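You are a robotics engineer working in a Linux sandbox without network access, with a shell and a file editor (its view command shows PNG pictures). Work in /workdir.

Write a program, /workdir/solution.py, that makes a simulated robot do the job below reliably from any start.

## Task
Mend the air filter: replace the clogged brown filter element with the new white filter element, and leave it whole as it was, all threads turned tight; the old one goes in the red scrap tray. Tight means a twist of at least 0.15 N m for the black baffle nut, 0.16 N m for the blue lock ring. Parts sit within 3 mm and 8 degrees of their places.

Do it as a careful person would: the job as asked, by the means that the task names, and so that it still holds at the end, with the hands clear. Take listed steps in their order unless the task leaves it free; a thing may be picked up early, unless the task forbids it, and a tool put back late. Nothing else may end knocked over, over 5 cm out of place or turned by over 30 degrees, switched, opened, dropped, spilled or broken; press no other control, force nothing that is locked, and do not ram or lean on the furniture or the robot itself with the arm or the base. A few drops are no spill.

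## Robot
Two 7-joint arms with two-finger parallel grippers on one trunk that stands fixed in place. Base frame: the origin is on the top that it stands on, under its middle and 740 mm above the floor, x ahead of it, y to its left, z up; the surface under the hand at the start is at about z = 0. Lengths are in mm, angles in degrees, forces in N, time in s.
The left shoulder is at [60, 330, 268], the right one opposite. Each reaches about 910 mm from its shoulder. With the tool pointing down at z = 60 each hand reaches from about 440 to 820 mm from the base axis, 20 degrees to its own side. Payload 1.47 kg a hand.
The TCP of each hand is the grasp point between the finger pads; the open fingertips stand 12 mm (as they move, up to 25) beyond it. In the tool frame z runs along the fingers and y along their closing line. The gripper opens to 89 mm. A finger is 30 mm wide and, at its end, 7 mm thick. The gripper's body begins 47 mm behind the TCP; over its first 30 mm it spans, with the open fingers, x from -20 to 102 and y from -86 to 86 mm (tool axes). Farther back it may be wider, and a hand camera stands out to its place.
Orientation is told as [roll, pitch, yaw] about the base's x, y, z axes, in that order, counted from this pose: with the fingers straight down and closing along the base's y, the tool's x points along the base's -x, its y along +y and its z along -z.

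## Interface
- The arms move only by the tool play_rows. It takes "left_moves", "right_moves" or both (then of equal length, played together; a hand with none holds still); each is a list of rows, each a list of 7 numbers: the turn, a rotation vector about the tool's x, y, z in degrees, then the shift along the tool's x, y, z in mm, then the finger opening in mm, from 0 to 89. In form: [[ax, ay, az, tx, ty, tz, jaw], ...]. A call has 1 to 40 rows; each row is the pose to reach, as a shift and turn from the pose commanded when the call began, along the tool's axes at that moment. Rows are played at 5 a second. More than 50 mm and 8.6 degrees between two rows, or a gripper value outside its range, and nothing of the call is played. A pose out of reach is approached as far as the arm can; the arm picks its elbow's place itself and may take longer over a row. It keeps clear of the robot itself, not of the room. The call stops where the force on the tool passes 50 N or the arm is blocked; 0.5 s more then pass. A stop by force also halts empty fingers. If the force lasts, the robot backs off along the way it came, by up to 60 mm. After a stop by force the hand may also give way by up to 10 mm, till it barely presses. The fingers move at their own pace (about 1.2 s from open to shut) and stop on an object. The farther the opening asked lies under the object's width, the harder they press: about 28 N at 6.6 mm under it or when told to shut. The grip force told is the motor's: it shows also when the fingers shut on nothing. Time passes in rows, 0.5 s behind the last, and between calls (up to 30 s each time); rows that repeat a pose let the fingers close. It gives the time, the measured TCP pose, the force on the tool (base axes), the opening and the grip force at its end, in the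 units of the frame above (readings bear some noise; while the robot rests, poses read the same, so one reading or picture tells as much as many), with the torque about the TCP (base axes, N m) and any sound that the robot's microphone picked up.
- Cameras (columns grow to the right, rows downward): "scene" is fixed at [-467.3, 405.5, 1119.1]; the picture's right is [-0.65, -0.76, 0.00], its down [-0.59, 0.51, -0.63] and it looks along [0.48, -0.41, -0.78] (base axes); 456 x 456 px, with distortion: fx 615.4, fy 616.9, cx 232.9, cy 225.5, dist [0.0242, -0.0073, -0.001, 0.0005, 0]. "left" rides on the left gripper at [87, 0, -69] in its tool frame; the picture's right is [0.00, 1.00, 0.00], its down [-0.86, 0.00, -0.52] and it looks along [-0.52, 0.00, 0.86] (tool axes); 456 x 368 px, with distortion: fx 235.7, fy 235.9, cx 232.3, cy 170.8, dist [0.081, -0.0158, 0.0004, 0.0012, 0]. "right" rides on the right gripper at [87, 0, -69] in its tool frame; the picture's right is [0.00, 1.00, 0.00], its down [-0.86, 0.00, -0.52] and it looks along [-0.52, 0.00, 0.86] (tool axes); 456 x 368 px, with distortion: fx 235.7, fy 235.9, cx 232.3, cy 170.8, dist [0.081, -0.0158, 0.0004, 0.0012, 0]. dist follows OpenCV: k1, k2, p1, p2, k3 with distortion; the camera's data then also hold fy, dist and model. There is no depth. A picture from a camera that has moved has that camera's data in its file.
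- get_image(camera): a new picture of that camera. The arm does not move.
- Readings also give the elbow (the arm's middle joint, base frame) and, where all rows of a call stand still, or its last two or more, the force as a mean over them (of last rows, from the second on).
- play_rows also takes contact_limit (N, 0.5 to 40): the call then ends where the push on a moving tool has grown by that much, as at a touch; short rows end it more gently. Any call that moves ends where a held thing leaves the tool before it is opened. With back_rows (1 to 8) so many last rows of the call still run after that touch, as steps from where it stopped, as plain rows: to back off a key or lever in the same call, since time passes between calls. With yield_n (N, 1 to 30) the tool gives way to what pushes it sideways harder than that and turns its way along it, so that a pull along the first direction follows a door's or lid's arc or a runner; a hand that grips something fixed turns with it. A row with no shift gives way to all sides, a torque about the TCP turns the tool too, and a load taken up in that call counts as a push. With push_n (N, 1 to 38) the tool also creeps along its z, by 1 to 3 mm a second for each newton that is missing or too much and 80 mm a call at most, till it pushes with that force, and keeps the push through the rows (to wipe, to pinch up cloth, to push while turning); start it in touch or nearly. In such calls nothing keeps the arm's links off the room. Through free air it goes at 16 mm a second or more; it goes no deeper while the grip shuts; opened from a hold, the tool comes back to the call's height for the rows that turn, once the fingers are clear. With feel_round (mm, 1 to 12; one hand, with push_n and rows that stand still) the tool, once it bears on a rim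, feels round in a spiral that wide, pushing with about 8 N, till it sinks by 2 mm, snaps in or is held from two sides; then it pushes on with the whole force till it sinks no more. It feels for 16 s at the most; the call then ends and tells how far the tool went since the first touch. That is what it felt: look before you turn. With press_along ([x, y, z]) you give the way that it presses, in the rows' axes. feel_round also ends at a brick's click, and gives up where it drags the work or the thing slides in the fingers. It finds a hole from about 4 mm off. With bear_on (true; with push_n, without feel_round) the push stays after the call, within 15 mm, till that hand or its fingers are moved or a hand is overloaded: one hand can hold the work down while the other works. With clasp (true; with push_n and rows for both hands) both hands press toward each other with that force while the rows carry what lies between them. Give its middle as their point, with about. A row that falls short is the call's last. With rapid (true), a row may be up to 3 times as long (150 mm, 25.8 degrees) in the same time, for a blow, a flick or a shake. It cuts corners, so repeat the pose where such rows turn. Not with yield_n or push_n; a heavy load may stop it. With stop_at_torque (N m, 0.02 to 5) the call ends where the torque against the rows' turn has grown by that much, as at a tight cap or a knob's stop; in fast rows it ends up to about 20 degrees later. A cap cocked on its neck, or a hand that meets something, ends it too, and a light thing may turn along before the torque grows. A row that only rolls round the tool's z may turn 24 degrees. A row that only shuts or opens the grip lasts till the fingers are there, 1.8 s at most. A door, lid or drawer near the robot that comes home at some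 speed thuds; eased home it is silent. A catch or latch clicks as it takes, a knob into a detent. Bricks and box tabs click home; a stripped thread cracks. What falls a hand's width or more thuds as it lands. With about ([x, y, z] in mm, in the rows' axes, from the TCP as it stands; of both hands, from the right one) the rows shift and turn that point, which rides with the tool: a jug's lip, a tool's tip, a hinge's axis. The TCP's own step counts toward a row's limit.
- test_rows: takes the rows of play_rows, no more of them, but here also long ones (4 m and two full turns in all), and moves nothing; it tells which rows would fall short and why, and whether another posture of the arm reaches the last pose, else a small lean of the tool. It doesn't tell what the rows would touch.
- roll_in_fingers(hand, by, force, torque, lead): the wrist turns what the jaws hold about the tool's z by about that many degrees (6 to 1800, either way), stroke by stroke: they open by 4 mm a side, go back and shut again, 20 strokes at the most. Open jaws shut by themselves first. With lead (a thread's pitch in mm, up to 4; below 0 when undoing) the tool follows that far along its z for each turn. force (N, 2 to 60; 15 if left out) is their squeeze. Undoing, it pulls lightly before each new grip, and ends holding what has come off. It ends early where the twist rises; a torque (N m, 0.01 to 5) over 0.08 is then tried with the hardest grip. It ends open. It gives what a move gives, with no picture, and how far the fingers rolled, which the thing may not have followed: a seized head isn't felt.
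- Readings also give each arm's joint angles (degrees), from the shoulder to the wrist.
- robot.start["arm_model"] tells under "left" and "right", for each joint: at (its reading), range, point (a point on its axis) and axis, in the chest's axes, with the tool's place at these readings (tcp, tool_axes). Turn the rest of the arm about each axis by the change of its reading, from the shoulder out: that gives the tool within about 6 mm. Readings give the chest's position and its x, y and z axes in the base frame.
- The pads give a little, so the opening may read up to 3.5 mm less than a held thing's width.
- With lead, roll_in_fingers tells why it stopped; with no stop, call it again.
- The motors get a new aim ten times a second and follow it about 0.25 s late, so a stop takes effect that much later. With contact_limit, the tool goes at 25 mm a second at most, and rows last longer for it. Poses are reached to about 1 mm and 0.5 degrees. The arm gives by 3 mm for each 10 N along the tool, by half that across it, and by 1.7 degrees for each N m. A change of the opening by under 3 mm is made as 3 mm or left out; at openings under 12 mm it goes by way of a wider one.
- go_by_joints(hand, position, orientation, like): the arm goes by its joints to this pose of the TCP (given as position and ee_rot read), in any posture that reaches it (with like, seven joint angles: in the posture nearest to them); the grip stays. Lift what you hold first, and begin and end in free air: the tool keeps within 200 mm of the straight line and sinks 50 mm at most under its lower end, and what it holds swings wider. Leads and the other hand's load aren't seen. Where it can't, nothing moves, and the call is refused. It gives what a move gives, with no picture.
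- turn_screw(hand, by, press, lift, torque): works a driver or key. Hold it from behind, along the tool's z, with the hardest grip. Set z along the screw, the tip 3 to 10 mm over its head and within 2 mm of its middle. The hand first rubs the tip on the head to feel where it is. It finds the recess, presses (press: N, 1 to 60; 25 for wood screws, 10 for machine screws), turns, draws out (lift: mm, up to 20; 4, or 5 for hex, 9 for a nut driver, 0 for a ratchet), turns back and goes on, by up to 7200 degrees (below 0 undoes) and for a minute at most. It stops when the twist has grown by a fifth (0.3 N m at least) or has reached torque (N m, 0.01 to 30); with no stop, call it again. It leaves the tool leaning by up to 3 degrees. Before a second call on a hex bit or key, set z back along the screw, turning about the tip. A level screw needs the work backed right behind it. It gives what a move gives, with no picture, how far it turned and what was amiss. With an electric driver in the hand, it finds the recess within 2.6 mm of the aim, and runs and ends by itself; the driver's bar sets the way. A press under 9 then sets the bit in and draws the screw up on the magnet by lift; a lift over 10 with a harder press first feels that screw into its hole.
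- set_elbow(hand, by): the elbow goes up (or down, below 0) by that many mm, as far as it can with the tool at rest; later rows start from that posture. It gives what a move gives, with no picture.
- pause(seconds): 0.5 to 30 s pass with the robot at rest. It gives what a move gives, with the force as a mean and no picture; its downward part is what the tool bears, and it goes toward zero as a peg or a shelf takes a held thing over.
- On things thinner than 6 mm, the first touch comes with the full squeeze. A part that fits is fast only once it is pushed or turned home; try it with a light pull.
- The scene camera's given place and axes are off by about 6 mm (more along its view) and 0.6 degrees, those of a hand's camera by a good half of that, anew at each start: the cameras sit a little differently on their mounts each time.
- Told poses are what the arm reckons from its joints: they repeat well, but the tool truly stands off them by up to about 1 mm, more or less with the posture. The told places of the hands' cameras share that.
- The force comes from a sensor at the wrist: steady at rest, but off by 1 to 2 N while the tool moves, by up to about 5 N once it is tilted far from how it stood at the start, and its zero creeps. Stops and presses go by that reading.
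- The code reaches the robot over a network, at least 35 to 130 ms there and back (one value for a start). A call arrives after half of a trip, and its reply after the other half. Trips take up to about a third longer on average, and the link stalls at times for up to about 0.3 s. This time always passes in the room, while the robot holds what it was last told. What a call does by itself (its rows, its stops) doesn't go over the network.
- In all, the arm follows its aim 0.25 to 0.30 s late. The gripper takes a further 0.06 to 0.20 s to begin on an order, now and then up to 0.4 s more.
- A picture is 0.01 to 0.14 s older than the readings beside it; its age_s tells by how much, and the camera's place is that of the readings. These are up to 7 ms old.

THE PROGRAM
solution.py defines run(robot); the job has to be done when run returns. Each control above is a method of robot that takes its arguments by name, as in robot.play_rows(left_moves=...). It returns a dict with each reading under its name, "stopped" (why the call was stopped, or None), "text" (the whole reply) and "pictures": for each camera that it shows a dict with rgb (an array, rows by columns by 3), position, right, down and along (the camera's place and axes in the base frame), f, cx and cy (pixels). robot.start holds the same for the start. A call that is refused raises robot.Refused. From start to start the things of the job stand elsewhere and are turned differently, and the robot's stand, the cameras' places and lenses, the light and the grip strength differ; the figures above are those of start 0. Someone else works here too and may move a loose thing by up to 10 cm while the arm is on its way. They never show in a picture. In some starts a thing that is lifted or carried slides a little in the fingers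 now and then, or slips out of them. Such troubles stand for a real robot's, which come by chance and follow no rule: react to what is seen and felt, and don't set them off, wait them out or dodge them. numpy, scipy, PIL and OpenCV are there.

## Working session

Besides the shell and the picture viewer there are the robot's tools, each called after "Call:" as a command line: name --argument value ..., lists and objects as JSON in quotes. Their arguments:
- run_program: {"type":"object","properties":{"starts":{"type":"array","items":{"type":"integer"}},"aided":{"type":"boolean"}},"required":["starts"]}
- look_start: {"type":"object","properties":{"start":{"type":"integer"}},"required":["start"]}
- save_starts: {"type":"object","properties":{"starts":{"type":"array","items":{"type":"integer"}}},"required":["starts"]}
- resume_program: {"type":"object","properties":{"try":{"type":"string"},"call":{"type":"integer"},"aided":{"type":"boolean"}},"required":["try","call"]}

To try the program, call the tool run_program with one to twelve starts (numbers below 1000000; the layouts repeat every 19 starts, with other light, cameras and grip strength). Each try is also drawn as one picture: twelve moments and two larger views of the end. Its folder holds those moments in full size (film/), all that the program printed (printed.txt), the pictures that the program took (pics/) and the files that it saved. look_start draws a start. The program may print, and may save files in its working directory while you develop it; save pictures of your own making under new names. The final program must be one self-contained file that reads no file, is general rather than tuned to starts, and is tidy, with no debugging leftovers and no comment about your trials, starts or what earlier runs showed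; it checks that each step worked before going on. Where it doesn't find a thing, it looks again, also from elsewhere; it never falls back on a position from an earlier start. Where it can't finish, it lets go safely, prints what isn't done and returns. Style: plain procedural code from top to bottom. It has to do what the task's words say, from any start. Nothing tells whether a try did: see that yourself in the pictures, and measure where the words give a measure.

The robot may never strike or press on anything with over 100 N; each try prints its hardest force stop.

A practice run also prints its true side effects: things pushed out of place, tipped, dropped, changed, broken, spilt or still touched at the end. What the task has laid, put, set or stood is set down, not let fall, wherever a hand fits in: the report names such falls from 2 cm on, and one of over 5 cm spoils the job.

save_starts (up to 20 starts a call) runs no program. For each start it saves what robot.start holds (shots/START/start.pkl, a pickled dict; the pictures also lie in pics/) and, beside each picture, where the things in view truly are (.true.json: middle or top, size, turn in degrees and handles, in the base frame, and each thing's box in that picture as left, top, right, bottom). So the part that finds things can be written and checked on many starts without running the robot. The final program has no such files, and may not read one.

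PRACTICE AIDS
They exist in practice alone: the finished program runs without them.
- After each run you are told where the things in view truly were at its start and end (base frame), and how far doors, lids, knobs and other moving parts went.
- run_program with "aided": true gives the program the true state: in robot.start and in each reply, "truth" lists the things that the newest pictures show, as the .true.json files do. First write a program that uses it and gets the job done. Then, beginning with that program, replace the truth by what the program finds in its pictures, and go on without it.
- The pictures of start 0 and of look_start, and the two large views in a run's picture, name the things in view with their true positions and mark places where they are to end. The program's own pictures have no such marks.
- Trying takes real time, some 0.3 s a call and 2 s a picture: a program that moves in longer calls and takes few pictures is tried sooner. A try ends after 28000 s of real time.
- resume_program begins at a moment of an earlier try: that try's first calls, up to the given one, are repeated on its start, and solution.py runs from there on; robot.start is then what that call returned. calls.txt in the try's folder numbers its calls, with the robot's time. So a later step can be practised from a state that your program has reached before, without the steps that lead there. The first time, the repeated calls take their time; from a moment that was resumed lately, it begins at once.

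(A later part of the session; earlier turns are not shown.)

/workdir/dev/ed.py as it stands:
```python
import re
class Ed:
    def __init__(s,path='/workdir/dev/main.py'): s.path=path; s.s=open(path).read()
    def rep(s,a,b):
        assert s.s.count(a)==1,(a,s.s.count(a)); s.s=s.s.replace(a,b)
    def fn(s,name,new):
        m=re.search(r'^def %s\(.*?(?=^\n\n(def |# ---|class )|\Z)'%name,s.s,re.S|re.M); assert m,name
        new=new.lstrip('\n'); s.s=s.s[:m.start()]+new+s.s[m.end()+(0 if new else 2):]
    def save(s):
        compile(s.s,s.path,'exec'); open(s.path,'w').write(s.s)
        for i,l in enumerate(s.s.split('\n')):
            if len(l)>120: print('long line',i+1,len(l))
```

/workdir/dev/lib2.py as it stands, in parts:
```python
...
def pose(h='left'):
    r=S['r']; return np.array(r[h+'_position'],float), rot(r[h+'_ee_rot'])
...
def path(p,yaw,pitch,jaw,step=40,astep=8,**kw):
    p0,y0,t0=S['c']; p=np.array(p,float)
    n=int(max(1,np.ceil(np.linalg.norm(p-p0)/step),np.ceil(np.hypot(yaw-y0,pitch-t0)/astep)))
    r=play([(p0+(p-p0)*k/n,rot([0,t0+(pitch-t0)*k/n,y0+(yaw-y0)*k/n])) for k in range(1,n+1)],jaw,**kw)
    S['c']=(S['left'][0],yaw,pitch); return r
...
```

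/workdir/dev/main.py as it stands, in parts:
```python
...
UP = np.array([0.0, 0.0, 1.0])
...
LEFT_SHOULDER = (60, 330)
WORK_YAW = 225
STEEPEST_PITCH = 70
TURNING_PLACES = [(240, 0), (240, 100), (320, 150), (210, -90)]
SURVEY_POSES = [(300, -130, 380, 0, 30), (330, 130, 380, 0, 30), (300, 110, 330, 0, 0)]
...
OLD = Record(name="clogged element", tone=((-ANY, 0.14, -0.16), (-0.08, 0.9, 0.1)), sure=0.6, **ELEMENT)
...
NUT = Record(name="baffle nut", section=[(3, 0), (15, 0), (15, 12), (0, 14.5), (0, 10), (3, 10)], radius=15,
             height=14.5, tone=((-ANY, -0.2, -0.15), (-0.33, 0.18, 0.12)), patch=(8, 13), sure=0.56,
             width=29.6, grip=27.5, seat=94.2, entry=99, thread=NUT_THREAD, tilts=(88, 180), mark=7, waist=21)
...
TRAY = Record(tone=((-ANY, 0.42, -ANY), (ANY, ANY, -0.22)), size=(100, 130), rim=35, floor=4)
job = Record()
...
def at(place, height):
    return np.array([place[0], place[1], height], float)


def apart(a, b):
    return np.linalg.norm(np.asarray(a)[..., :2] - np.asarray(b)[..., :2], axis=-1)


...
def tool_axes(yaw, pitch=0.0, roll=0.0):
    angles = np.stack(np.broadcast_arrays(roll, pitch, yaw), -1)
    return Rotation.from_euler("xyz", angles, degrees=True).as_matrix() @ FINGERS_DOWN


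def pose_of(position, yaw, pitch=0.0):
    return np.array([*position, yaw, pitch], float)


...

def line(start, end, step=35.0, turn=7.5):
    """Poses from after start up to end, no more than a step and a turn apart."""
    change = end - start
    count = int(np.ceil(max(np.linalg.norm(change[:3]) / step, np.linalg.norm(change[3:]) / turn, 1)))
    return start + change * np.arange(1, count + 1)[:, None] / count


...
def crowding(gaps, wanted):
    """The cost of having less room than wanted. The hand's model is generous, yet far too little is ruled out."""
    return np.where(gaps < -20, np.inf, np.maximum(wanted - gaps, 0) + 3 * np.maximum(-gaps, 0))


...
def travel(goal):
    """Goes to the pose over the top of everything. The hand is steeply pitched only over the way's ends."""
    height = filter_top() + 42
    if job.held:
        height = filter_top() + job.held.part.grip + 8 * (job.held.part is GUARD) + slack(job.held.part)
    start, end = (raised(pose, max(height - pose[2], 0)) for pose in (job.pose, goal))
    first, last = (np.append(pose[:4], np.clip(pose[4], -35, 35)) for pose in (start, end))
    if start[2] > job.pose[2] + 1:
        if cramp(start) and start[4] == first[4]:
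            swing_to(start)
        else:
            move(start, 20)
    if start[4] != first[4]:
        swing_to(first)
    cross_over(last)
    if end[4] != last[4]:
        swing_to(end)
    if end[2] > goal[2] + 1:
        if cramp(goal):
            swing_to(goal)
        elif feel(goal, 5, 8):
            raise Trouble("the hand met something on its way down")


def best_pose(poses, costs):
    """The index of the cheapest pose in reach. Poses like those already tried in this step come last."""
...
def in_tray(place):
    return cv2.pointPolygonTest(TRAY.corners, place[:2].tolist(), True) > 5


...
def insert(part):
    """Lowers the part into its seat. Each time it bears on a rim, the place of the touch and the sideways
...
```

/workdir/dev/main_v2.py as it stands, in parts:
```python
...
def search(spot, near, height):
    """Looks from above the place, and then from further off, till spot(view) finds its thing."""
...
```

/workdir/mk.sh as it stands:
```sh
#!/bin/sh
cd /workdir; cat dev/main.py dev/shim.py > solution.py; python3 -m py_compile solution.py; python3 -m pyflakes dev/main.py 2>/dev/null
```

```bash
cd /workdir && cut -c1-300 runs/041_start12/printed.txt | tail -22; n=$(grep -n "! travel" runs/041_start12/log.txt | head -1 | cut -d: -f1); sed -n "$((n-22)),+40p" runs/041_start12/log.txt | cut -c1-230; grep -c SLIP runs/041_start12/log.txt
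```

```text
slip baffle nut [175. -27. 141.]
Trouble: the baffle nut slipped out of the fingers.
Trouble: the arm cannot go to [177. 147.  56. 225.   0.] (it found no way there; nothing moved).
Trouble: the arm cannot go to [177. 147.  56. 195.   0.] (it found no way there; nothing moved).
Trouble: the arm cannot go to [177. 147.  56. 255.   0.] (it found no way there; nothing moved).
Trouble: the arm cannot go to [177. 147.  56. 105.   0.] (it found no way there; nothing moved).
Trouble: the arm cannot go to [177. 147.  56.  75.   0.] (it found no way there; nothing moved).
Trouble: the arm cannot go to [177. 147.  56.  45.   0.] (it found no way there; nothing moved).
Not done: take off the baffle nut; put the clogged element in the tray; fit the new element; screw the baffle nut on tight; fit the bowl; fit the bowl guard and screw the lock ring on tight.
      > hover_over baffle nut
        > choose_grip baffle nut
        < choose_grip baffle nut {pose=[ 190.85 -170.61  121.7   225.      0.  ] width=29.60 pitch=0.00} 
        #224 play 1 t 472.1 [191.1, -170.6, 153.9] [0.0, -0.1, -121.1] F [0.2, -0.1, -0.6] T [0.01, 0.05, 0.01] w 49.7 0.0 E [105.8, 219.0, 540.0] 
        > travel [ 190.85 -170.61  150.7   225.      0.  ]
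          #225 go_b 0 t 473.4 [191.5, -170.2, 151.0] [-0.1, 0.0, -134.9] F [0.3, -0.1, -0.3] T [0.01, 0.04, 0.0] w 49.7 0.0 E [101.0, 215.9, 540.0] 
        #226 play 1 t 474.3 [191.4, -170.2, 145.8] [-0.2, 0.0, -134.8] F [0.4, -0.2, -0.4] T [0.02, 0.06, 0.0] w 49.7 0.1 E [102.1, 214.1, 539.1] 
      < hover_over baffle nut {pose=[ 190.85 -170.61  121.7   225.      0.  ] width=29.60 pitch=0.00} 
      #227 play 5 t 475.9 [191.2, -170.1, 121.9] [-0.2, 0.0, -134.8] F [0.3, -0.1, -0.3] T [0.01, 0.06, 0.0] w 49.7 0.1 E [105.0, 205.2, 535.1] 
      #228 play 1 t 477.9 [191.0, -169.8, 121.9] [-0.2, 0.0, -134.8] F [0.2, 0.0, -0.2] T [0.01, 0.07, 0.01] w 30.0 27.0 E [105.0, 205.2, 535.1] 
      > seen_slide
        #229 picture 16
      < seen_slide baffle nut 0.10 TRUTH [[190.0, -170.0, 101.0], 0, [94.0, 109.0]] held [-0.68  0.   27.7 ] 0.0 foot [ 190.45 -170.22   94.2 ]
      #230 play 2 t 479.2 [191.4, -171.0, 132.1] [-0.2, 0.0, -134.8] F [0.4, -0.2, -0.8] T [0.02, 0.06, 0.0] w 30.0 27.4 E [104.0, 208.9, 535.8] 
  > free_spot baffle nut
  < free_spot baffle nut ([170.  20.   0.], 250.00) 
  > lower_onto [170.  20.   0.] 250.00
    > travel [170.23  20.64  42.05 250.     0.  ]
      #231 play 1 t 480.1 [191.2, -170.2, 140.9] [-0.2, 0.0, -134.8] F [0.3, -0.2, -0.7] T [0.01, 0.05, 0.0] w 30.0 27.4 E [101.9, 212.0, 538.0] 
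      #232 go_b 0 t 482.2 [180.3, -75.4, 140.4] [-0.3, 0.0, -122.4] F [0.4, -0.1, -0.5] T [0.01, 0.08, 0.0] w 30.0 27.4 E [69.0, 288.0, 563.0] 
      #233 go_b 0 t 483.5 [174.7, -27.6, 140.6] [0.0, -0.1, -116.2] F [0.4, -0.1, -0.6] T [0.0, 0.06, 0.0] w 30.0 27.4 E [18.8, 318.9, 563.1] 
      SLIP baffle nut [175.39 -27.17 140.85 243.75   0.  ] 2.999999999937618
    ! travel the baffle nut slipped out of the fingers
  ! lower_onto the baffle nut slipped out of the fingers
! set_aside the baffle nut slipped out of the fingers
> back_off
  #234 play 3 t 488.6 [175.4, -28.0, 169.3] [0.0, -0.1, -116.2] F [0.4, -0.2, -0.7] T [0.03, 0.06, -0.01] w 22.0 0.0 E [5.1, 329.9, 561.0] 
> set_aside baffle nut
  > take baffle nut
    > pick_up baffle nut
      > hover_over baffle nut
        > locate baffle nut
          #235 play 1 t 490.4 [175.3, -27.8, 168.7] [0.0, -0.1, -116.3] F [0.4, -0.1, -0.5] T [0.0, 0.06, 0.0] w 88.8 0.0 E [6.0, 330.0, 561.0] 
          > travel [175.7 -28.  260.  240.    0. ]
            #236 go_b 0 t 491.9 [175.3, -28.6, 260.5] [0.0, 0.0, -119.9] F [0.2, -0.1, -0.6] T [0.02, 0.04, 0.0] w 88.8 0.1 E [-38.9, 338.0, 549.1] 
          #237 picture 17
          > best_rest (view17) baffle nut [..]
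          < best_rest baffle nut {foot=[ 245.84 -298.09   14.99] axis=[-0.99 -0.1   0.03] merit=31.72 score=0.61} TRUTH [[169.0, -29.0, 7.0], 180, [0.0, 15.0]]
          > travel [ 238.63 -298.81  160.4   240.      0.  ]
            #238 go_b 0 t 494.9 [192.1, -95.5, 235.5] [0.0, 0.0, -119.9] F [0.3, 0.0, -0.4] T [0.0, 0.06, 0.0] w 88.8 0.0 E [52.9, 298.1, 564.1] 
            #239 go_b 0 t 496.1 [207.5, -163.1, 210.3] [0.0, 0.1, -119.9] F [0.2, 0.0, -0.5] T [-0.02, 0.05, -0.01] w 88.8 0.1 E [105.0, 238.9, 547.8] 
1
```

```bash
cd /workdir && cut -c1-200 runs/041_start8/printed.txt | tail -22; n=$(grep -n "met something" runs/041_start8/log.txt | head -1 | cut -d: -f1); sed -n "$((n-16)),+50p" runs/041_start8/log.txt | cut -c1-220; grep -c SLIP runs/041_start8/log.txt
```

```text
slip baffle nut [ 140. -220.  141.]
Trouble: the baffle nut slipped out of the fingers.
Trouble: the baffle nut did not come off.
Trouble: the clogged element slipped out of the fingers.
slip clogged element [190. -60. 164.]
Trouble: the clogged element slipped out of the fingers.
slip new element [ 137. -138.  164.]
Trouble: the new element slipped out of the fingers.
Trouble: the new element did not come down where I expected.
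Trouble: the arm cannot go to [162.  73. 164.  50.  68.] (it found no way there; nothing moved).
Trouble: the arm cannot go to [162.  73. 164.  50.  68.] (it found no way there; nothing moved).
Trouble: the arm cannot go to [162.  73. 164.  50.  68.] (it found no way there; nothing moved).
Trouble: the arm cannot go to [162.  73. 164.  50.  68.] (it found no way there; nothing moved).
Trouble: the arm cannot go to [162.  73. 164.  50.  68.] (it found no way there; nothing moved).
Trouble: the arm cannot go to [162.  73. 164.  50.  68.] (it found no way there; nothing moved).
Trouble: the arm cannot go to [162.  73. 164.  50.  68.] (it found no way there; nothing moved).
Trouble: the arm cannot go to [162.  73. 164.  50.  68.] (it found no way there; nothing moved).
Trouble: the arm cannot go to [162.  73. 164.  50.  68.] (it found no way there; nothing moved).
Trouble: the arm cannot go to [162.  73. 164.  50.  68.] (it found no way there; nothing moved).
Trouble: the arm cannot go to [162.  73. 164.  50.  68.] (it found no way there; nothing moved).
Trouble: the arm cannot go to [162.  73. 164.  50.  68.] (it found no way there; nothing moved).
Not done: fit the new element; screw the baffle nut on tight; fit the bowl; fit the bowl guard and screw the lock ring on tight; draw the hand clear.
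5sed: invalid option -- '1'
Usage: sed [OPTION]... {script-only-if-no-other-script} [input-file]...

  -n, --quiet, --silent
                 suppress automatic printing of pattern space
      --debug
                 annotate program execution
  -e script, --expression=script
                 add the script to the commands to be executed
  -f script-file, --file=script-file
                 add the contents of script-file to the commands to be executed
  --follow-symlinks
                 follow symlinks when processing in place
  -i[SUFFIX], --in-place[=SUFFIX]
                 edit files in place (makes backup if SUFFIX supplied)
  -l N, --line-length=N
                 specify the desired line-wrap length for the 'l' command
  --posix
                 disable all GNU extensions.
  -E, -r, --regexp-extended
                 use extended regular expressions in the script
                 (for portability use POSIX -E).
  -s, --separate
                 consider files as separate rather than as a single,
                 continuous long stream.
      --sandbox
                 operate in sandbox mode (disable e/r/w commands).
  -u, --unbuffered
                 load minimal amounts of data from the input files and flush
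                 the output buffers more often
  -z, --null-data
                 separate lines by NUL characters
      --help     display this help and exit
      --version  output version information and exit

If no -e, --expression, -f, or --file option is given, then the first
non-option argument is taken as the sed script to interpret.  All
remaining arguments are names of input files; if no input files are
specified, then the standard input is read.

GNU sed home page: <https://www.gnu.org/software/sed/>.
General help using GNU software: <https://www.gnu.org/gethelp/>.
```

```bash
cd /workdir && n=$(grep -n "did not come down" runs/041_start8/log.txt | head -1 | cut -d: -f1); sed -n "$((n-22)),+42p" runs/041_start8/log.txt | sed 's/  */ /g' | cut -c1-230; grep -n "Trouble\|slipped" runs/041_start8/log.txt | head -20 | cut -c1-150
```

```text
 #608 go_b 0 t 982.9 [240.1, 100.4, 163.6] [0.2, 8.6, -154.1] F [0.5, 0.1, -0.3] T [-0.02, 0.04, 0.0] w 24.8 24.7 E [-146.0, 308.0, 482.0] 
 #609 go_b 0 t 984.9 [240.3, 99.8, 164.1] [0.4, 17.5, 154.1] F [0.2, 0.2, -0.5] T [-0.05, 0.0, -0.01] w 24.8 25.0 E [-200.2, 325.9, 413.0] 
 #610 go_b 0 t 986.9 [280.6, 125.3, 163.6] [0.1, 8.7, -153.8] F [0.2, 0.1, -0.3] T [-0.02, 0.01, 0.01] w 24.8 24.5 E [-110.9, 306.0, 509.9] 
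 #611 go_b 0 t 988.6 [320.4, 150.3, 164.0] [0.1, 0.1, -102.1] F [0.4, -0.1, -0.3] T [0.01, 0.04, 0.0] w 24.8 25.2 E [-36.1, 329.0, 550.1] 
 #612 go_b 0 t 990.4 [319.9, 150.3, 163.6] [0.1, 8.7, -153.8] F [0.5, 0.3, -0.3] T [-0.05, 0.05, 0.0] w 24.8 24.0 E [-72.9, 310.9, 534.1] 
 #613 go_b 0 t 992.5 [319.7, 150.0, 163.4] [0.1, 17.5, 153.8] F [0.6, 0.0, -0.1] T [-0.02, 0.08, -0.02] w 24.8 23.9 E [-114.9, 331.2, 508.9] 
 #614 go_b 0 t 994.7 [320.6, 150.2, 163.8] [0.2, 26.2, 102.3] F [0.6, 0.1, 0.0] T [-0.01, 0.08, -0.06] w 24.8 24.6 E [-86.0, 326.0, 527.0] 
 #615 go_b 0 t 996.0 [320.2, 150.4, 163.9] [0.1, 30.5, 75.8] F [0.5, 0.2, 0.0] T [-0.03, 0.07, -0.06] w 24.8 24.3 E [-28.9, 325.0, 552.0] 
 #616 go_b 0 t 997.2 [320.6, 149.8, 163.8] [-0.3, 35.0, 49.8] F [0.4, -0.1, 0.3] T [0.02, 0.04, -0.06] w 24.8 23.9 E [40.9, 325.1, 564.8] 
 #617 go_b 0 t 998.3 [240.2, 111.6, 163.9] [-0.2, 35.1, 49.6] F [0.4, 0.0, 0.2] T [0.02, 0.05, -0.05] w 24.8 24.6 E [-36.0, 329.1, 549.8] 
 #618 go_b 0 t 999.5 [161.6, 73.2, 164.0] [-0.1, 35.2, 50.0] F [0.7, 0.0, 0.2] T [0.03, 0.08, -0.07] w 24.8 24.3 E [-112.0, 344.9, 509.9] 
 #619 go_b 0 t 1000.6 [161.6, 72.8, 164.3] [0.2, 52.6, 50.1] F [0.6, 0.0, 0.6] T [0.05, 0.02, -0.1] w 24.8 24.6 E [-54.0, 331.1, 543.2] 
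 #620 go_b 0 t 1001.7 [161.9, 73.1, 163.9] [0.3, 70.0, 50.4] F [0.6, 0.0, 0.3] T [0.02, 0.0, -0.11] w 24.8 24.8 E [36.0, 325.9, 564.9] 
 #621 go_b 0 t 1003.0 [161.8, 72.5, 137.3] [0.4, 70.1, 50.3] F [0.8, 0.0, 0.5] T [0.03, 0.0, -0.13] w 24.8 23.7 E [75.0, 333.0, 565.1] 
 #622 go_b 0 t 1004.9 [161.7, 73.0, 110.3] [-0.3, 70.0, 49.5] F [0.6, -0.1, 0.7] T [0.07, -0.03, -0.13] w 24.8 24.2 E [108.9, 322.9, 562.0] 
 #623 go_b 0 t 1006.4 [161.7, 73.0, 97.3] [0.6, 69.9, 50.4] F [0.6, 0.1, 0.6] T [0.05, -0.02, -0.1] w 24.8 24.5 E [133.9, 341.0, 556.0] 
 #624 go_b 0 t 1007.5 [161.8, 73.1, 84.6] [0.4, 69.9, 50.2] F [0.4, 0.1, 0.7] T [0.05, -0.03, -0.08] w 24.8 24.3 E [153.1, 342.9, 550.0] 
 #625 go_b 0 t 1008.6 [161.9, 73.4, 57.8] [-0.7, 69.9, 49.3] F [0.9, -0.4, 2.5] T [0.17, -0.17, -0.16] w 24.8 24.4 E [188.0, 337.8, 536.8] 
 > seen_slide
 #626 picture 66
 < seen_slide new element -1.37 TRUTH [[155.0, 65.0, 42.0], 160, [19.0, 65.0]] held [-29.3 -0.42 15.27] 70.0 foot [159.58 69.77 25.04]
 #627 play 21 t 1009.7 [162.1, 73.3, 57.5] [0.3, 69.7, 50.3] F [0.1, 0.0, 1.7] T [0.13, -0.09, -0.08] w 24.8 24.7 E [187.9, 340.9, 535.9] stopped in row 2 (left hand): the force on the tool changed by as much as was asked; the com
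 ! lower_onto the new element did not come down where I expected
 ! take the new element did not come down where I expected
! insert the new element did not come down where I expected
> back_off
 #628 play 6 t 1011.5 [161.4, 73.2, 117.9] [-0.5, 70.1, 49.5] F [0.4, -0.2, 0.9] T [0.08, -0.04, -0.12] w 24.8 24.1 E [89.9, 301.9, 562.9] 
> insert new element
 > take new element
 > free_spot new element
 < free_spot new element ([155. 80. 0.], 20.00) 
 > lower_onto [155. 80. 0.] 20.00
 > travel [163.64 83.14 57.29 20. 70. ]
 #629 play 3 t 1012.7 [161.8, 73.0, 163.8] [-0.5, 70.1, 50.0] F [0.6, 0.1, 0.3] T [0.01, 0.01, -0.12] w 24.8 24.3 E [15.0, 261.8, 554.1] 
 ! travel the arm cannot go to [162. 73. 164. 50. 68.] (it found no way there; nothing moved)
 ! lower_onto the arm cannot go to [162. 73. 164. 50. 68.] (it found no way there; nothing moved)
 ! take the arm cannot go to [162. 73. 164. 50. 68.] (it found no way there; nothing moved)
! insert the arm cannot go to [162. 73. 164. 50. 68.] (it found no way there; nothing moved)
> back_off
 #630 play 1 t 1013.6 [162.0, 73.5, 163.6] [0.4, 69.7, 50.8] F [0.5, -0.1, 0.4] T [0.03, -0.01, -0.12] w 24.8 24.4 E [13.2, 260.9, 554.0] 
> insert new element
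 > take new element
 > free_spot new element
150:    ! travel the bowl guard slipped out of the fingers
151:  ! lower_onto the bowl guard slipped out of the fingers
152:! set_aside the bowl guard slipped out of the fingers
324:    ! travel the filter bowl slipped out of the fingers
325:  ! lower_onto the filter bowl slipped out of the fingers
326:! set_aside the filter bowl slipped out of the fingers
601:    ! travel the baffle nut slipped out of the fingers
602:  ! lower_onto the baffle nut slipped out of the fingers
603:! set_aside the baffle nut slipped out of the fingers
780:  ! travel the clogged element slipped out of the fingers
781:! scrap the clogged element slipped out of the fingers
822:  ! travel the clogged element slipped out of the fingers
823:! scrap the clogged element slipped out of the fingers
938:  ! travel the new element slipped out of the fingers
939:! insert the new element slipped out of the fingers
```

```bash
cd /workdir && cp dev/main.py dev/main_v3.py && cat > /tmp/ed1.py <<'EOF'
import sys; sys.path.insert(0,'/workdir/dev')
from ed import Ed
e=Ed()
e.rep("""ROBOT_BODIES = [(0, 0, 55, 900), (50, 0, 37, 145), (60, 330, 66, 900), (60, -330, 66, 400)]""",
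"""ROBOT_BODIES = [(0, 0, 55, 900), (50, 0, 37, 145), (60, 330, 66, 900), (60, -330, 66, 400), (80, -365, 66, 400)]""")
e.rep("""        except job.robot.Refused as refusal:
            raise NoWay""","""        except job.robot.Refused as refusal:
            job.refused_poses.append(pose)
            raise NoWay""")
e.fn("crowding",'''def crowding(gaps, wanted):
    """The cost of having less room than wanted. The hand's model is generous, yet far too little is ruled out."""
    return np.where(gaps < -20 - 4 * job.attempt, np.inf, np.maximum(wanted - gaps, 0) + 3 * np.maximum(-gaps, 0))
''')
e.fn("cramp",'''def wrist_of(poses):
    return poses[..., :3] - 270 * tool_axes(poses[..., 3], poses[..., 4])[..., 2]


def cramp(poses):
    """How much too near to the shoulder or the trunk the wrist is, so that rows would push the elbow out."""
    wrists = wrist_of(poses)
    return np.maximum(285 - apart(wrists, LEFT_SHOULDER), 0) + np.maximum(90 - wrists[..., 0], 0)
''')
e.rep('''    """The index of the cheapest pose in reach. Poses like those already tried in this step come last."""''',
'''    """The index of the cheapest pose in reach. Poses like those tried or refused in this step come last."""''')
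e.rep("""        costs = costs + 30 * (abs(poses - tried).max(1) < 20)
""","""        costs = costs + 30 * (abs(poses - tried).max(1) < 20)
    for refused in job.refused_poses:
        costs = costs + 30 * (apart(wrist_of(poses), wrist_of(refused)) < 45)
""")
e.fn("standing_grips",'''def lowest_grip(place, pitch):
    """The height of the TCP at which the fingertips just clear the ground at the place."""
    fingertips = 24.7 * np.cos(np.radians(pitch)) + 15 * np.sin(np.radians(abs(pitch)))
    return fingertips + 2.5 + TRAY.floor * in_tray(place)


def standing_grips(part):
    """Ways to take an upright part: the pose, the opening that holds it, the pitch for setting it down, a cost."""
    grips = []
    for yaw in range(0, 270, 15):
        for pitch in (0, -15) if part is NUT else (0, -15, -25):
            place = part.foot + (part.grip - 12) * UP - 12 * tool_axes(yaw, pitch)[:, 2]
            grips.append(Record(pose=pose_of(at(place, max(place[2], lowest_grip(part.foot, pitch))), yaw, pitch),
                                width=part.width, pitch=pitch,
                                cost=0.02 * abs(yaw - WORK_YAW) + abs(pitch) * (1.5 if part is NUT else 0.5)))
    return grips
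''')
e.rep("""            turn = min(tilt, STEEPEST_PITCH - pitch) if facing > 0.5 and pitch <= 0 and part is not OLD else 0
            place = foot + (part.waist if turn or part.height > 50 else part.height / 2) * axis
            fingertips = 24.7 * np.cos(np.radians(pitch)) + 15 * np.sin(np.radians(abs(pitch)))
            height = max(fingertips + 2.5 + TRAY.floor * in_tray(place), place[2] + 10)
""","""            turn = min(tilt, STEEPEST_PITCH - pitch)
            turn *= facing > 0.5 and pitch <= 0 and tilt - turn < 85 and part is not OLD
            place = foot + (part.waist if turn or part.height > 50 else part.height / 2) * axis
            height = max(lowest_grip(place, pitch), place[2] + 10)
""")
e.rep("""    best = best_pose(poses, costs + 0.8 * cramp(poses))""",
"""    best = best_pose(poses, costs + 0.8 * np.maximum(cramp(poses), 2 * cramp(poses * [1, 1, 1, 1, 0.5]) * (job.held.pitch > 35)))""")
e.rep("tried_poses=[], attempt=0)","tried_poses=[], refused_poses=[], attempt=0)")
e.rep("    job.tried_poses = []\n","    job.tried_poses, job.refused_poses = [], []\n")
e.rep("""tilts=(96, 97.5, 99), mark=8,
             waist=46)""","""tilts=(96, 97.5, 99), mark=8, waist=46)""")
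e.save()
EOF
python3 /tmp/ed1.py && python3 - <<'EOF'
import re
p='/workdir/dev/main.py'; s=open(p).read()
s=s.replace("""    best = best_pose(poses, costs + 0.8 * np.maximum(cramp(poses), 2 * cramp(poses * [1, 1, 1, 1, 0.5]) * (job.held.pitch > 35)))""",
"""    costs += 0.8 * cramp(poses) + 1.5 * cramp(half_pitched(poses)) * (job.held.pitch > CARRYING_PITCH)
    best = best_pose(poses, costs)""")
s=s.replace("STEEPEST_PITCH = 70\n","CARRYING_PITCH = 35\nSTEEPEST_PITCH = 70\n")
s=s.replace("""    first, last = (np.append(pose[:4], np.clip(pose[4], -35, 35)) for pose in (start, end))
""","""    first, last = less_pitched(start), less_pitched(end)
""").replace("half_pitched","less_pitched")
s=s.replace("""def line(start, end""","""def less_pitched(poses):
    return np.concatenate([poses[..., :4], np.clip(poses[..., 4:], -CARRYING_PITCH, CARRYING_PITCH)], -1)


def line(start, end""")
open(p,'w').write(s)
EOF
awk 'length>120' dev/main.py; ./mk.sh; cat dev/e4.py
```

```text
long line 1026 129
# slips put in by the harness: the fingers open a little behind the program's back
_pick=pick_up
def pick_up(part):
    _pick(part)
    key=(part.name,[s.split()[0] for s in _D.stack][0] if _D.stack else '')
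    if key not in _D.done and job.held.upright:
        _D.done.add(key)
        if _D.want(key): _D.armed=int(_D.rng.integers(1,4))
_get=_Proxy.__getattr__
def _slipping(s,name):
    call=_get(s,name)
    def g(**kw):
        if name=='go_by_joints' and _D.armed and job.held:
            _D.armed-=1
            if not _D.armed or kw['position'][2]<job.pose[2]-20:
                _D.armed=0
                d=(np.array(kw['position'])-job.pose[:3])*[1,1,0]; d=unit(d)@job.axes*_D.rng.choice([0,0,3,8])
                s.r.play_rows(left_moves=[[0,0,0,*(d*k),job.held.width+3] for k in range(1,7)])
                r=s.r.play_rows(left_moves=[[0,0,0,*(-d*k),job.jaw] for k in range(1,7)])
                _say('SLIP',job.held.part.name,job.pose,np.linalg.norm(d)); print('slip',job.held.part.name,job.pose[:3].round())
                return r
        return call(**kw)
    return g
_Proxy.__getattr__=_slipping
_go=_run
def _run(robot):
    _D.rng=np.random.default_rng(int(abs(robot.start['left_position'][0]*10))+SEED); _D.done=set(); _D.armed=0
    _D.want=lambda key:_D.rng.random()<CHANCE
    _go(robot)
SEED,CHANCE=1,0.6
```

Call:
run_program --starts '[50,51,52,53,54,55,56,57,58,59,60,61]' --aided true

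```text
start 50: the program ran to its end; ended at 1058 s after 540 calls; force stops 0; side effects: none; picture: runs/043_start50/film.png
truly, at the start (base frame, mm): new white filter element middle [177.0, -54.0, 18.0], turned -115.0 degrees; clear filter bowl middle [190.0, -170.0, 95.0], turned -90.0 degrees; grey bowl guard middle [190.0, -170.0, 90.0], turned -90.0 degrees; black baffle nut middle [190.0, -170.0, 95.0], turned -90.0 degrees; blue lock ring middle [190.0, -170.0, 61.0], turned -90.0 degrees; scrap top [427.0, 127.0, 4.0], turned -132.0 degrees; leaflet middle [496.0, -306.0, 133.0], turned -73.0 degrees; red scrap tray middle [427.0, 127.0, 18.0], turned -132.0 degrees
truly, at the end (base frame, mm): new white filter element middle [189.0, -170.0, 70.0], turned -115.0 degrees; clear filter bowl middle [190.0, -170.0, 95.0], turned -90.0 degrees; grey bowl guard middle [190.0, -170.0, 90.0], turned -90.0 degrees; black baffle nut middle [190.0, -170.0, 95.0], turned 12.0 degrees; blue lock ring middle [190.0, -170.0, 61.0], turned -46.0 degrees; clogged brown filter element middle [427.0, 129.0, 22.0], turned -90.0 degrees; scrap top [427.0, 127.0, 4.0], turned -132.0 degrees; leaflet middle [496.0, -306.0, 133.0], turned -73.0 degrees; red scrap tray middle [427.0, 127.0, 18.0], turned -132.0 degrees
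The baffle nut is tight at 0.29 N m.
The lock ring is tight at 0.45 N m.
The filter is mended.

start 51: the program ran to its end; ended at 1030 s after 537 calls; force stops 0; side effects: none; picture: runs/043_start51/film.png
truly, at the start (base frame, mm): new white filter element middle [264.0, -67.0, 18.0], turned 43.0 degrees; clear filter bowl middle [190.0, -170.0, 95.0], turned -90.0 degrees; grey bowl guard middle [190.0, -170.0, 90.0], turned -90.0 degrees; black baffle nut middle [190.0, -170.0, 95.0], turned -90.0 degrees; blue lock ring middle [190.0, -170.0, 61.0], turned -90.0 degrees; scrap top [195.0, 94.0, 4.0], turned -11.0 degrees; leaflet middle [453.0, -212.0, 133.0], turned -100.0 degrees; red scrap tray middle [195.0, 94.0, 18.0], turned -11.0 degrees
truly, at the end (base frame, mm): new white filter element middle [190.0, -171.0, 70.0], turned 44.0 degrees; clear filter bowl middle [190.0, -169.0, 95.0], turned -90.0 degrees; grey bowl guard middle [189.0, -170.0, 90.0], turned -100.0 degrees; black baffle nut middle [190.0, -170.0, 95.0], turned 34.0 degrees; blue lock ring middle [190.0, -170.0, 61.0], turned -57.0 degrees; clogged brown filter element middle [195.0, 95.0, 22.0], turned -90.0 degrees; scrap top [195.0, 94.0, 4.0], turned -11.0 degrees; leaflet middle [453.0, -212.0, 133.0], turned -100.0 degrees; red scrap tray middle [195.0, 94.0, 18.0], turned -11.0 degrees
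The baffle nut is tight at 0.28 N m.
The lock ring is tight at 0.34 N m.
The filter is mended.

start 52: the program ran to its end; ended at 1093 s after 565 calls; force stops 0; side effects: none; picture: runs/043_start52/film.png
truly, at the start (base frame, mm): new white filter element middle [268.0, -11.0, 18.0], turned 74.0 degrees; clear filter bowl middle [140.0, -170.0, 95.0], turned -90.0 degrees; grey bowl guard middle [140.0, -170.0, 90.0], turned -90.0 degrees; black baffle nut middle [140.0, -170.0, 95.0], turned -90.0 degrees; blue lock ring middle [140.0, -170.0, 61.0], turned -90.0 degrees; scrap top [335.0, 234.0, 4.0], turned -101.0 degrees; leaflet middle [410.0, -290.0, 133.0], turned -70.0 degrees; red scrap tray middle [335.0, 234.0, 18.0], turned -101.0 degrees
truly, at the end (base frame, mm): new white filter element middle [140.0, -171.0, 70.0], turned -170.0 degrees; clear filter bowl middle [140.0, -170.0, 95.0], turned -90.0 degrees; grey bowl guard middle [139.0, -170.0, 90.0], turned -90.0 degrees; black baffle nut middle [140.0, -170.0, 95.0], turned 27.0 degrees; blue lock ring middle [140.0, -170.0, 61.0], turned -46.0 degrees; clogged brown filter element middle [337.0, 235.0, 22.0], turned -107.0 degrees; scrap top [335.0, 234.0, 4.0], turned -101.0 degrees; leaflet middle [410.0, -290.0, 133.0], turned -70.0 degrees
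The baffle nut is tight at 0.27 N m.
The lock ring is tight at 0.40 N m.
The filter is mended.

start 53: the program ran to its end; ended at 1080 s after 544 calls; force stops 0; side effects: none; picture: runs/043_start53/film.png
truly, at the start (base frame, mm): new white filter element middle [269.0, 11.0, 18.0], turned 89.0 degrees; clear filter bowl middle [190.0, -220.0, 95.0], turned -90.0 degrees; grey bowl guard middle [190.0, -220.0, 90.0], turned -90.0 degrees; black baffle nut middle [190.0, -220.0, 95.0], turned -90.0 degrees; blue lock ring middle [190.0, -220.0, 61.0], turned -90.0 degrees; scrap top [411.0, 148.0, 4.0], turned -120.0 degrees; leaflet middle [486.0, -172.0, 133.0], turned -92.0 degrees; red scrap tray middle [411.0, 148.0, 18.0], turned -120.0 degrees; foam crash pad middle [530.0, 300.0, 10.0], turned -89.0 degrees
truly, at the end (base frame, mm): new white filter element middle [190.0, -221.0, 70.0], turned 89.0 degrees; clear filter bowl middle [190.0, -220.0, 95.0], turned -115.0 degrees; grey bowl guard middle [190.0, -220.0, 90.0], turned -89.0 degrees; black baffle nut middle [190.0, -220.0, 95.0], turned 11.0 degrees; blue lock ring middle [190.0, -220.0, 61.0], turned -45.0 degrees; leaflet middle [486.0, -172.0, 133.0], turned -92.0 degrees
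The baffle nut is tight at 0.30 N m.
The lock ring is tight at 0.48 N m.
The filter is mended.

start 54: the program ran to its end; ended at 1035 s after 521 calls; force stops 0; side effects: none; picture: runs/043_start54/film.png
truly, at the start (base frame, mm): new white filter element middle [331.0, -57.0, 18.0], turned 66.0 degrees; clear filter bowl middle [190.0, -220.0, 95.0], turned -90.0 degrees; grey bowl guard middle [190.0, -220.0, 90.0], turned -90.0 degrees; black baffle nut middle [190.0, -220.0, 95.0], turned -90.0 degrees; blue lock ring middle [190.0, -220.0, 61.0], turned -90.0 degrees; scrap top [497.0, 78.0, 4.0], turned -141.0 degrees; leaflet middle [506.0, -260.0, 133.0], turned -96.0 degrees; red scrap tray middle [497.0, 78.0, 18.0], turned -141.0 degrees
truly, at the end (base frame, mm): new white filter element middle [190.0, -220.0, 70.0], turned 66.0 degrees; clear filter bowl middle [190.0, -220.0, 95.0], turned -89.0 degrees; grey bowl guard middle [189.0, -220.0, 90.0], turned -89.0 degrees; black baffle nut middle [190.0, -220.0, 95.0], turned 7.0 degrees; blue lock ring middle [190.0, -220.0, 61.0], turned -43.0 degrees; clogged brown filter element middle [497.0, 78.0, 22.0], turned -90.0 degrees; scrap top [497.0, 78.0, 4.0], turned -141.0 degrees; leaflet middle [506.0, -260.0, 133.0], turned -96.0 degrees
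The baffle nut is tight at 0.31 N m.
The lock ring is tight at 0.58 N m.
The filter is mended.

start 55: the program ran to its end; ended at 1090 s after 563 calls; force stops 0; side effects: none; picture: runs/043_start55/film.png
truly, at the start (base frame, mm): new white filter element middle [230.0, -298.0, 18.0], turned -30.0 degrees; clear filter bowl middle [140.0, -220.0, 95.0], turned -90.0 degrees; grey bowl guard middle [140.0, -220.0, 90.0], turned -90.0 degrees; black baffle nut middle [140.0, -220.0, 95.0], turned -90.0 degrees; blue lock ring middle [140.0, -220.0, 61.0], turned -90.0 degrees; scrap top [279.0, 141.0, 4.0], turned -128.0 degrees; leaflet middle [447.0, -198.0, 133.0], turned -92.0 degrees; red scrap tray middle [279.0, 141.0, 18.0], turned -128.0 degrees
truly, at the end (base frame, mm): new white filter element middle [140.0, -221.0, 70.0], turned 1.0 degrees; clear filter bowl middle [139.0, -220.0, 95.0], turned -90.0 degrees; grey bowl guard middle [139.0, -220.0, 90.0], turned -89.0 degrees; black baffle nut middle [140.0, -220.0, 95.0], turned 2.0 degrees; blue lock ring middle [140.0, -220.0, 61.0], turned -42.0 degrees; leaflet middle [447.0, -198.0, 133.0], turned -92.0 degrees
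The baffle nut is tight at 0.33 N m.
The lock ring is tight at 0.61 N m.
The filter is mended.

start 56: the program ran to its end; ended at 1012 s after 516 calls; force stops 0; side effects: none; picture: runs/043_start56/film.png
truly, at the start (base frame, mm): new white filter element middle [239.0, -55.0, 18.0], turned 147.0 degrees; clear filter bowl middle [190.0, -170.0, 95.0], turned -90.0 degrees; grey bowl guard middle [190.0, -170.0, 90.0], turned -90.0 degrees; black baffle nut middle [190.0, -170.0, 95.0], turned -90.0 degrees; blue lock ring middle [190.0, -170.0, 61.0], turned -90.0 degrees; scrap top [434.0, 83.0, 4.0], turned -71.0 degrees; leaflet middle [497.0, -247.0, 133.0], turned -98.0 degrees; red scrap tray middle [434.0, 83.0, 18.0], turned -71.0 degrees
truly, at the end (base frame, mm): new white filter element middle [189.0, -171.0, 70.0], turned 162.0 degrees; clear filter bowl middle [190.0, -170.0, 95.0], turned -90.0 degrees; grey bowl guard middle [189.0, -170.0, 90.0], turned -90.0 degrees; black baffle nut middle [190.0, -170.0, 95.0], turned 43.0 degrees; blue lock ring middle [190.0, -170.0, 61.0], turned -44.0 degrees; leaflet middle [497.0, -247.0, 133.0], turned -98.0 degrees; red scrap tray middle [434.0, 83.0, 18.0], turned -71.0 degrees
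The baffle nut is tight at 0.28 N m.
The lock ring is tight at 0.39 N m.
The filter is mended.

start 57: the program ran to its end; ended at 1051 s after 555 calls; force stops 0; side effects: none; picture: runs/043_start57/film.png
truly, at the start (base frame, mm): new white filter element middle [247.0, -98.0, 18.0], turned -4.0 degrees; clear filter bowl middle [140.0, -120.0, 95.0], turned -90.0 degrees; grey bowl guard middle [140.0, -120.0, 90.0], turned -90.0 degrees; black baffle nut middle [140.0, -120.0, 95.0], turned -90.0 degrees; blue lock ring middle [140.0, -120.0, 61.0], turned -90.0 degrees; scrap top [144.0, 73.0, 4.0], turned -132.0 degrees; leaflet middle [420.0, -220.0, 133.0], turned -89.0 degrees; red scrap tray middle [144.0, 73.0, 18.0], turned -132.0 degrees
truly, at the end (base frame, mm): new white filter element middle [140.0, -120.0, 70.0], turned -4.0 degrees; clear filter bowl middle [140.0, -120.0, 95.0], turned -90.0 degrees; grey bowl guard middle [139.0, -120.0, 90.0], turned -90.0 degrees; black baffle nut middle [140.0, -120.0, 95.0], turned 16.0 degrees; blue lock ring middle [140.0, -120.0, 61.0], turned -43.0 degrees; clogged brown filter element middle [144.0, 74.0, 22.0], turned -90.0 degrees; scrap top [144.0, 73.0, 4.0], turned -132.0 degrees; red scrap tray middle [144.0, 73.0, 18.0], turned -132.0 degrees; leaflet middle [420.0, -220.0, 133.0], turned -89.0 degrees
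The baffle nut is tight at 0.30 N m.
The lock ring is tight at 0.35 N m.
The filter is mended.

start 58: the program ran to its end; ended at 1040 s after 555 calls; force stops 0; side effects: none; picture: runs/043_start58/film.png
truly, at the start (base frame, mm): new white filter element middle [121.0, -110.0, 18.0], turned -116.0 degrees; clear filter bowl middle [190.0, -170.0, 95.0], turned -90.0 degrees; grey bowl guard middle [190.0, -170.0, 90.0], turned -90.0 degrees; black baffle nut middle [190.0, -170.0, 95.0], turned -90.0 degrees; blue lock ring middle [190.0, -170.0, 61.0], turned -90.0 degrees; clogged brown filter element middle [190.0, -170.0, 70.0], turned -90.0 degrees; leaflet middle [429.0, -246.0, 133.0], turned -75.0 degrees
truly, at the end (base frame, mm): new white filter element middle [189.0, -170.0, 70.0], turned 13.0 degrees; clear filter bowl middle [190.0, -170.0, 95.0], turned -89.0 degrees; grey bowl guard middle [190.0, -169.0, 90.0], turned -89.0 degrees; black baffle nut middle [190.0, -170.0, 95.0], turned 10.0 degrees; blue lock ring middle [190.0, -170.0, 61.0], turned -45.0 degrees; clogged brown filter element middle [305.0, 235.0, 22.0], turned -90.0 degrees; leaflet middle [429.0, -246.0, 133.0], turned -75.0 degrees
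The baffle nut is tight at 0.28 N m.
The lock ring is tight at 0.34 N m.
The filter is mended.

start 59: the program ran to its end; ended at 1125 s after 586 calls; force stops 0; side effects: none; picture: runs/043_start59/film.png
truly, at the start (base frame, mm): new white filter element middle [274.0, 62.0, 18.0], turned -33.0 degrees; clear filter bowl middle [140.0, -120.0, 95.0], turned -90.0 degrees; grey bowl guard middle [140.0, -120.0, 90.0], turned -90.0 degrees; black baffle nut middle [140.0, -120.0, 95.0], turned -90.0 degrees; blue lock ring middle [140.0, -120.0, 61.0], turned -90.0 degrees; scrap top [386.0, 202.0, 4.0], turned -121.0 degrees; leaflet middle [406.0, -256.0, 133.0], turned -75.0 degrees; red scrap tray middle [386.0, 202.0, 18.0], turned -121.0 degrees
truly, at the end (base frame, mm): new white filter element middle [140.0, -120.0, 70.0], turned -32.0 degrees; clear filter bowl middle [140.0, -120.0, 95.0], turned -90.0 degrees; grey bowl guard middle [140.0, -121.0, 90.0], turned -89.0 degrees; black baffle nut middle [140.0, -120.0, 95.0], turned 166.0 degrees; blue lock ring middle [140.0, -120.0, 61.0], turned -43.0 degrees; clogged brown filter element middle [386.0, 202.0, 22.0], turned 180.0 degrees; scrap top [386.0, 202.0, 4.0], turned -121.0 degrees; leaflet middle [406.0, -256.0, 133.0], turned -75.0 degrees
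The baffle nut is tight at 0.26 N m.
The lock ring is tight at 0.34 N m.
The filter is mended.

start 60: the program ran to its end; ended at 1085 s after 550 calls; force stops 0; side effects: none; picture: runs/043_start60/film.png
truly, at the start (base frame, mm): new white filter element middle [117.0, -51.0, 18.0], turned -118.0 degrees; clear filter bowl middle [190.0, -170.0, 95.0], turned -90.0 degrees; grey bowl guard middle [190.0, -170.0, 90.0], turned -90.0 degrees; black baffle nut middle [190.0, -170.0, 95.0], turned -90.0 degrees; blue lock ring middle [190.0, -170.0, 61.0], turned -90.0 degrees; clogged brown filter element middle [190.0, -170.0, 70.0], turned -90.0 degrees; scrap top [279.0, 116.0, 4.0], turned 158.0 degrees; leaflet middle [474.0, -180.0, 133.0], turned -89.0 degrees; red scrap tray middle [279.0, 116.0, 18.0], turned 158.0 degrees
truly, at the end (base frame, mm): new white filter element middle [190.0, -170.0, 70.0], turned -58.0 degrees; clear filter bowl middle [190.0, -170.0, 95.0], turned -90.0 degrees; grey bowl guard middle [190.0, -171.0, 90.0], turned -89.0 degrees; black baffle nut middle [190.0, -170.0, 95.0], turned 15.0 degrees; blue lock ring middle [190.0, -170.0, 61.0], turned -43.0 degrees; clogged brown filter element middle [279.0, 118.0, 22.0], turned -90.0 degrees; scrap top [279.0, 116.0, 4.0], turned 158.0 degrees; leaflet middle [474.0, -180.0, 133.0], turned -89.0 degrees; red scrap tray middle [279.0, 116.0, 18.0], turned 158.0 degrees
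The baffle nut is tight at 0.32 N m.
The lock ring is tight at 0.40 N m.
The filter is mended.

start 61: the program ran to its end; ended at 1067 s after 539 calls; force stops 0; side effects: none; picture: runs/043_start61/film.png
truly, at the start (base frame, mm): new white filter element middle [228.0, -177.0, 18.0], turned -44.0 degrees; clear filter bowl middle [140.0, -120.0, 95.0], turned -90.0 degrees; grey bowl guard middle [140.0, -120.0, 90.0], turned -90.0 degrees; black baffle nut middle [140.0, -120.0, 95.0], turned -90.0 degrees; blue lock ring middle [140.0, -120.0, 61.0], turned -90.0 degrees; scrap top [419.0, 114.0, 4.0], turned -69.0 degrees; leaflet middle [411.0, -233.0, 133.0], turned -103.0 degrees; red scrap tray middle [419.0, 114.0, 18.0], turned -69.0 degrees
truly, at the end (base frame, mm): new white filter element middle [140.0, -121.0, 70.0], turned 15.0 degrees; clear filter bowl middle [140.0, -120.0, 95.0], turned -117.0 degrees; grey bowl guard middle [139.0, -120.0, 90.0], turned -89.0 degrees; black baffle nut middle [140.0, -120.0, 95.0], turned 14.0 degrees; blue lock ring middle [140.0, -120.0, 61.0], turned -44.0 degrees; leaflet middle [411.0, -233.0, 133.0], turned -103.0 degrees
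The baffle nut is tight at 0.29 N m.
The lock ring is tight at 0.40 N m.
The filter is mended.
```

```bash
cd /workdir && cat > dev/tw.py <<'EOF'
import sys,re
for run in sys.argv[1:]:
    L=open(f'/workdir/runs/{run}/log.txt').read().split('\n')
    out=[];on=False
    for i,l in enumerate(L):
        if '> wrench' in l:
            on=True; seq=[]
            prev=[x for x in L[max(0,i-5):i] if 'stopped' in x]
            if prev: seq.append('[stop T=%s]'%re.search(r"T \[[^\]]*, ([-\d.]+)\]",prev[-1]).group(1))
        elif '< wrench' in l: on=False; out.append(' '.join(seq)+' => '+l.split()[-1])
        elif on and '#' in l: seq.append(re.search(r"T \[[^\]]*, ([-\d.]+)\]",l).group(1))
    print(run); [print('   ',o) for o in out]
EOF
python3 dev/tw.py 043_start5{0,1,3,4,5,7} 043_start60; grep -E "< (free_spot|choose_grip) (bowl|filter)" runs/043_start5{1,3}/log.txt | sed 's/  */ /g' | cut -c1-150; grep -h -E "< seen_slide bowl guard|< screw_on" runs/043_start51/log.txt | cut -c1-200
```

```text
043_start50
    [stop T=-0.21] 0.02 0.28 0.13 0.2 0.17 0.26 0.17 0.21 0.16 0.08 0.17 0.13 0.12 0.09 0.07 0.11 0.14 0.17 0.26 0.3 0.01 0.01 => 0.29
    [stop T=-0.25] -0.02 0.29 0.3 0.47 0.02 0.01 => 0.45
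043_start51
    [stop T=-0.14] 0.0 0.03 0.11 0.13 0.17 0.18 0.17 0.28 0.0 0.0 => 0.28
    [stop T=-0.18] 0.24 0.43 0.09 0.11 => 0.34
043_start53
    [stop T=-0.16] -0.05 0.18 0.16 0.23 0.13 0.24 0.15 0.15 0.24 0.16 0.11 0.08 0.14 0.07 0.06 0.02 0.08 0.1 0.16 0.3 0.0 0.0 => 0.30
    [stop T=-0.2] 0.21 0.25 0.26 0.3 0.24 0.18 0.19 0.18 0.51 -0.01 0.0 => 0.48
043_start54
    [stop T=-0.22] 0.04 0.15 0.24 0.16 0.19 0.24 0.27 0.24 0.31 0.0 -0.01 => 0.31
    [stop T=-0.04] 0.25 0.63 0.05 0.07 => 0.58
043_start55
    [stop T=-0.19] -0.05 0.09 0.25 0.26 0.34 0.01 0.0 => 0.33
    [stop T=0.05] -0.01 0.6 -0.01 0.0 => 0.61
043_start57
    [stop T=-0.22] 0.01 0.16 0.18 0.16 0.22 0.22 0.15 0.04 0.1 0.04 0.09 0.14 0.11 0.21 0.19 0.27 0.23 0.32 0.01 0.01 => 0.30
    [stop T=-0.26] -0.03 0.29 0.27 0.35 0.0 0.0 => 0.35
043_start60
    [stop T=-0.23] -0.11 0.12 0.22 0.19 0.09 0.17 0.11 0.16 0.15 0.09 0.05 0.03 0.05 0.07 0.18 0.14 0.17 0.25 0.26 0.31 -0.01 -0.01 => 0.32
    [stop T=-0.21] -0.02 0.32 0.22 0.42 0.0 -0.01 => 0.40
runs/043_start51/log.txt: < choose_grip bowl guard {pose=[ 189.83 -169.13 112. 225. 0. ] width=44.50 pitch=0.00} 
runs/043_start51/log.txt: < free_spot bowl guard ([350. 80. 0.], 200.00) 
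runs/043_start51/log.txt: < choose_grip filter bowl {pose=[ 189.83 -169.13 115. 225. 0. ] width=38.20 pitch=0.00} 
runs/043_start51/log.txt: < free_spot filter bowl ([440. 125. 0.], 225.00) 
runs/043_start51/log.txt: < choose_grip filter bowl {pose=[439.45 124.47 62.9 225. 0. ] width=38.20 pitch=0 cost=0.00} 
runs/043_start51/log.txt: < choose_grip bowl guard {pose=[349.33 80.02 51.4 210. 0. ] width=44.50 pitch=0 cost=0.30} 
runs/043_start53/log.txt: < choose_grip bowl guard {pose=[ 189.82 -220.31 112. 225. 0. ] width=44.50 pitch=0.00} 
runs/043_start53/log.txt: < free_spot bowl guard ([ 305. -115. 0.], 225.00) 
runs/043_start53/log.txt: < choose_grip filter bowl {pose=[ 189.82 -220.31 115. 225. 0. ] width=38.20 pitch=0.00} 
runs/043_start53/log.txt: < free_spot filter bowl ([155. -70. 0.], 200.00) 
runs/043_start53/log.txt: < choose_grip filter bowl {pose=[155.35 -70.76 63.2 225. 0. ] width=38.20 pitch=0 cost=0.00} 
runs/043_start53/log.txt: < choose_grip bowl guard {pose=[ 304.68 -114.92 50.9 225. 0. ] width=44.50 pitch=0 cost=0.00} 
      < seen_slide bowl guard -0.83 TRUTH [[189.0, -169.0, 90.0], 0, [61.0, 119.0]] held [-0.35  0.   51.  ] 0.0 foot [ 189.43 -168.87   61.  ]
    < seen_slide bowl guard -0.22 TRUTH [[349.0, 79.0, 56.0], 1, [27.0, 86.0]] held [-0.35  0.   51.  ] 0.0 foot [349.55  79.48  27.1 ]
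< screw_on baffle nut None TRUTH ring [[350.0, 79.0, 8.0], 0, [0.0, 16.0]] nut [[190.0, -170.0, 101.0], 0, [94.0, 108.0]]
        < seen_slide bowl guard -0.32 TRUTH [[349.0, 80.0, 29.0], 0, [0.0, 58.0]] held [ 0.38 -0.   51.7 ] 0.0 foot [349.01  80.62   0.4 ]
    < seen_slide bowl guard 0.12 TRUTH [[189.0, -170.0, 202.0], 0, [173.0, 231.0]] held [ 0.38 -0.   51.7 ] 0.0 foot [ 189.2 -169.   173.4]
    < seen_slide bowl guard 0.31 TRUTH [[189.0, -170.0, 90.0], 0, [61.0, 119.0]] held [ 0.38 -0.   51.7 ] 0.0 foot [ 189.7 -169.4   61.6]
< screw_on bowl guard None TRUTH ring [[190.0, -170.0, 65.0], 0, [57.0, 73.0]] nut [[190.0, -170.0, 95.0], 0, [88.0, 102.0]]
```

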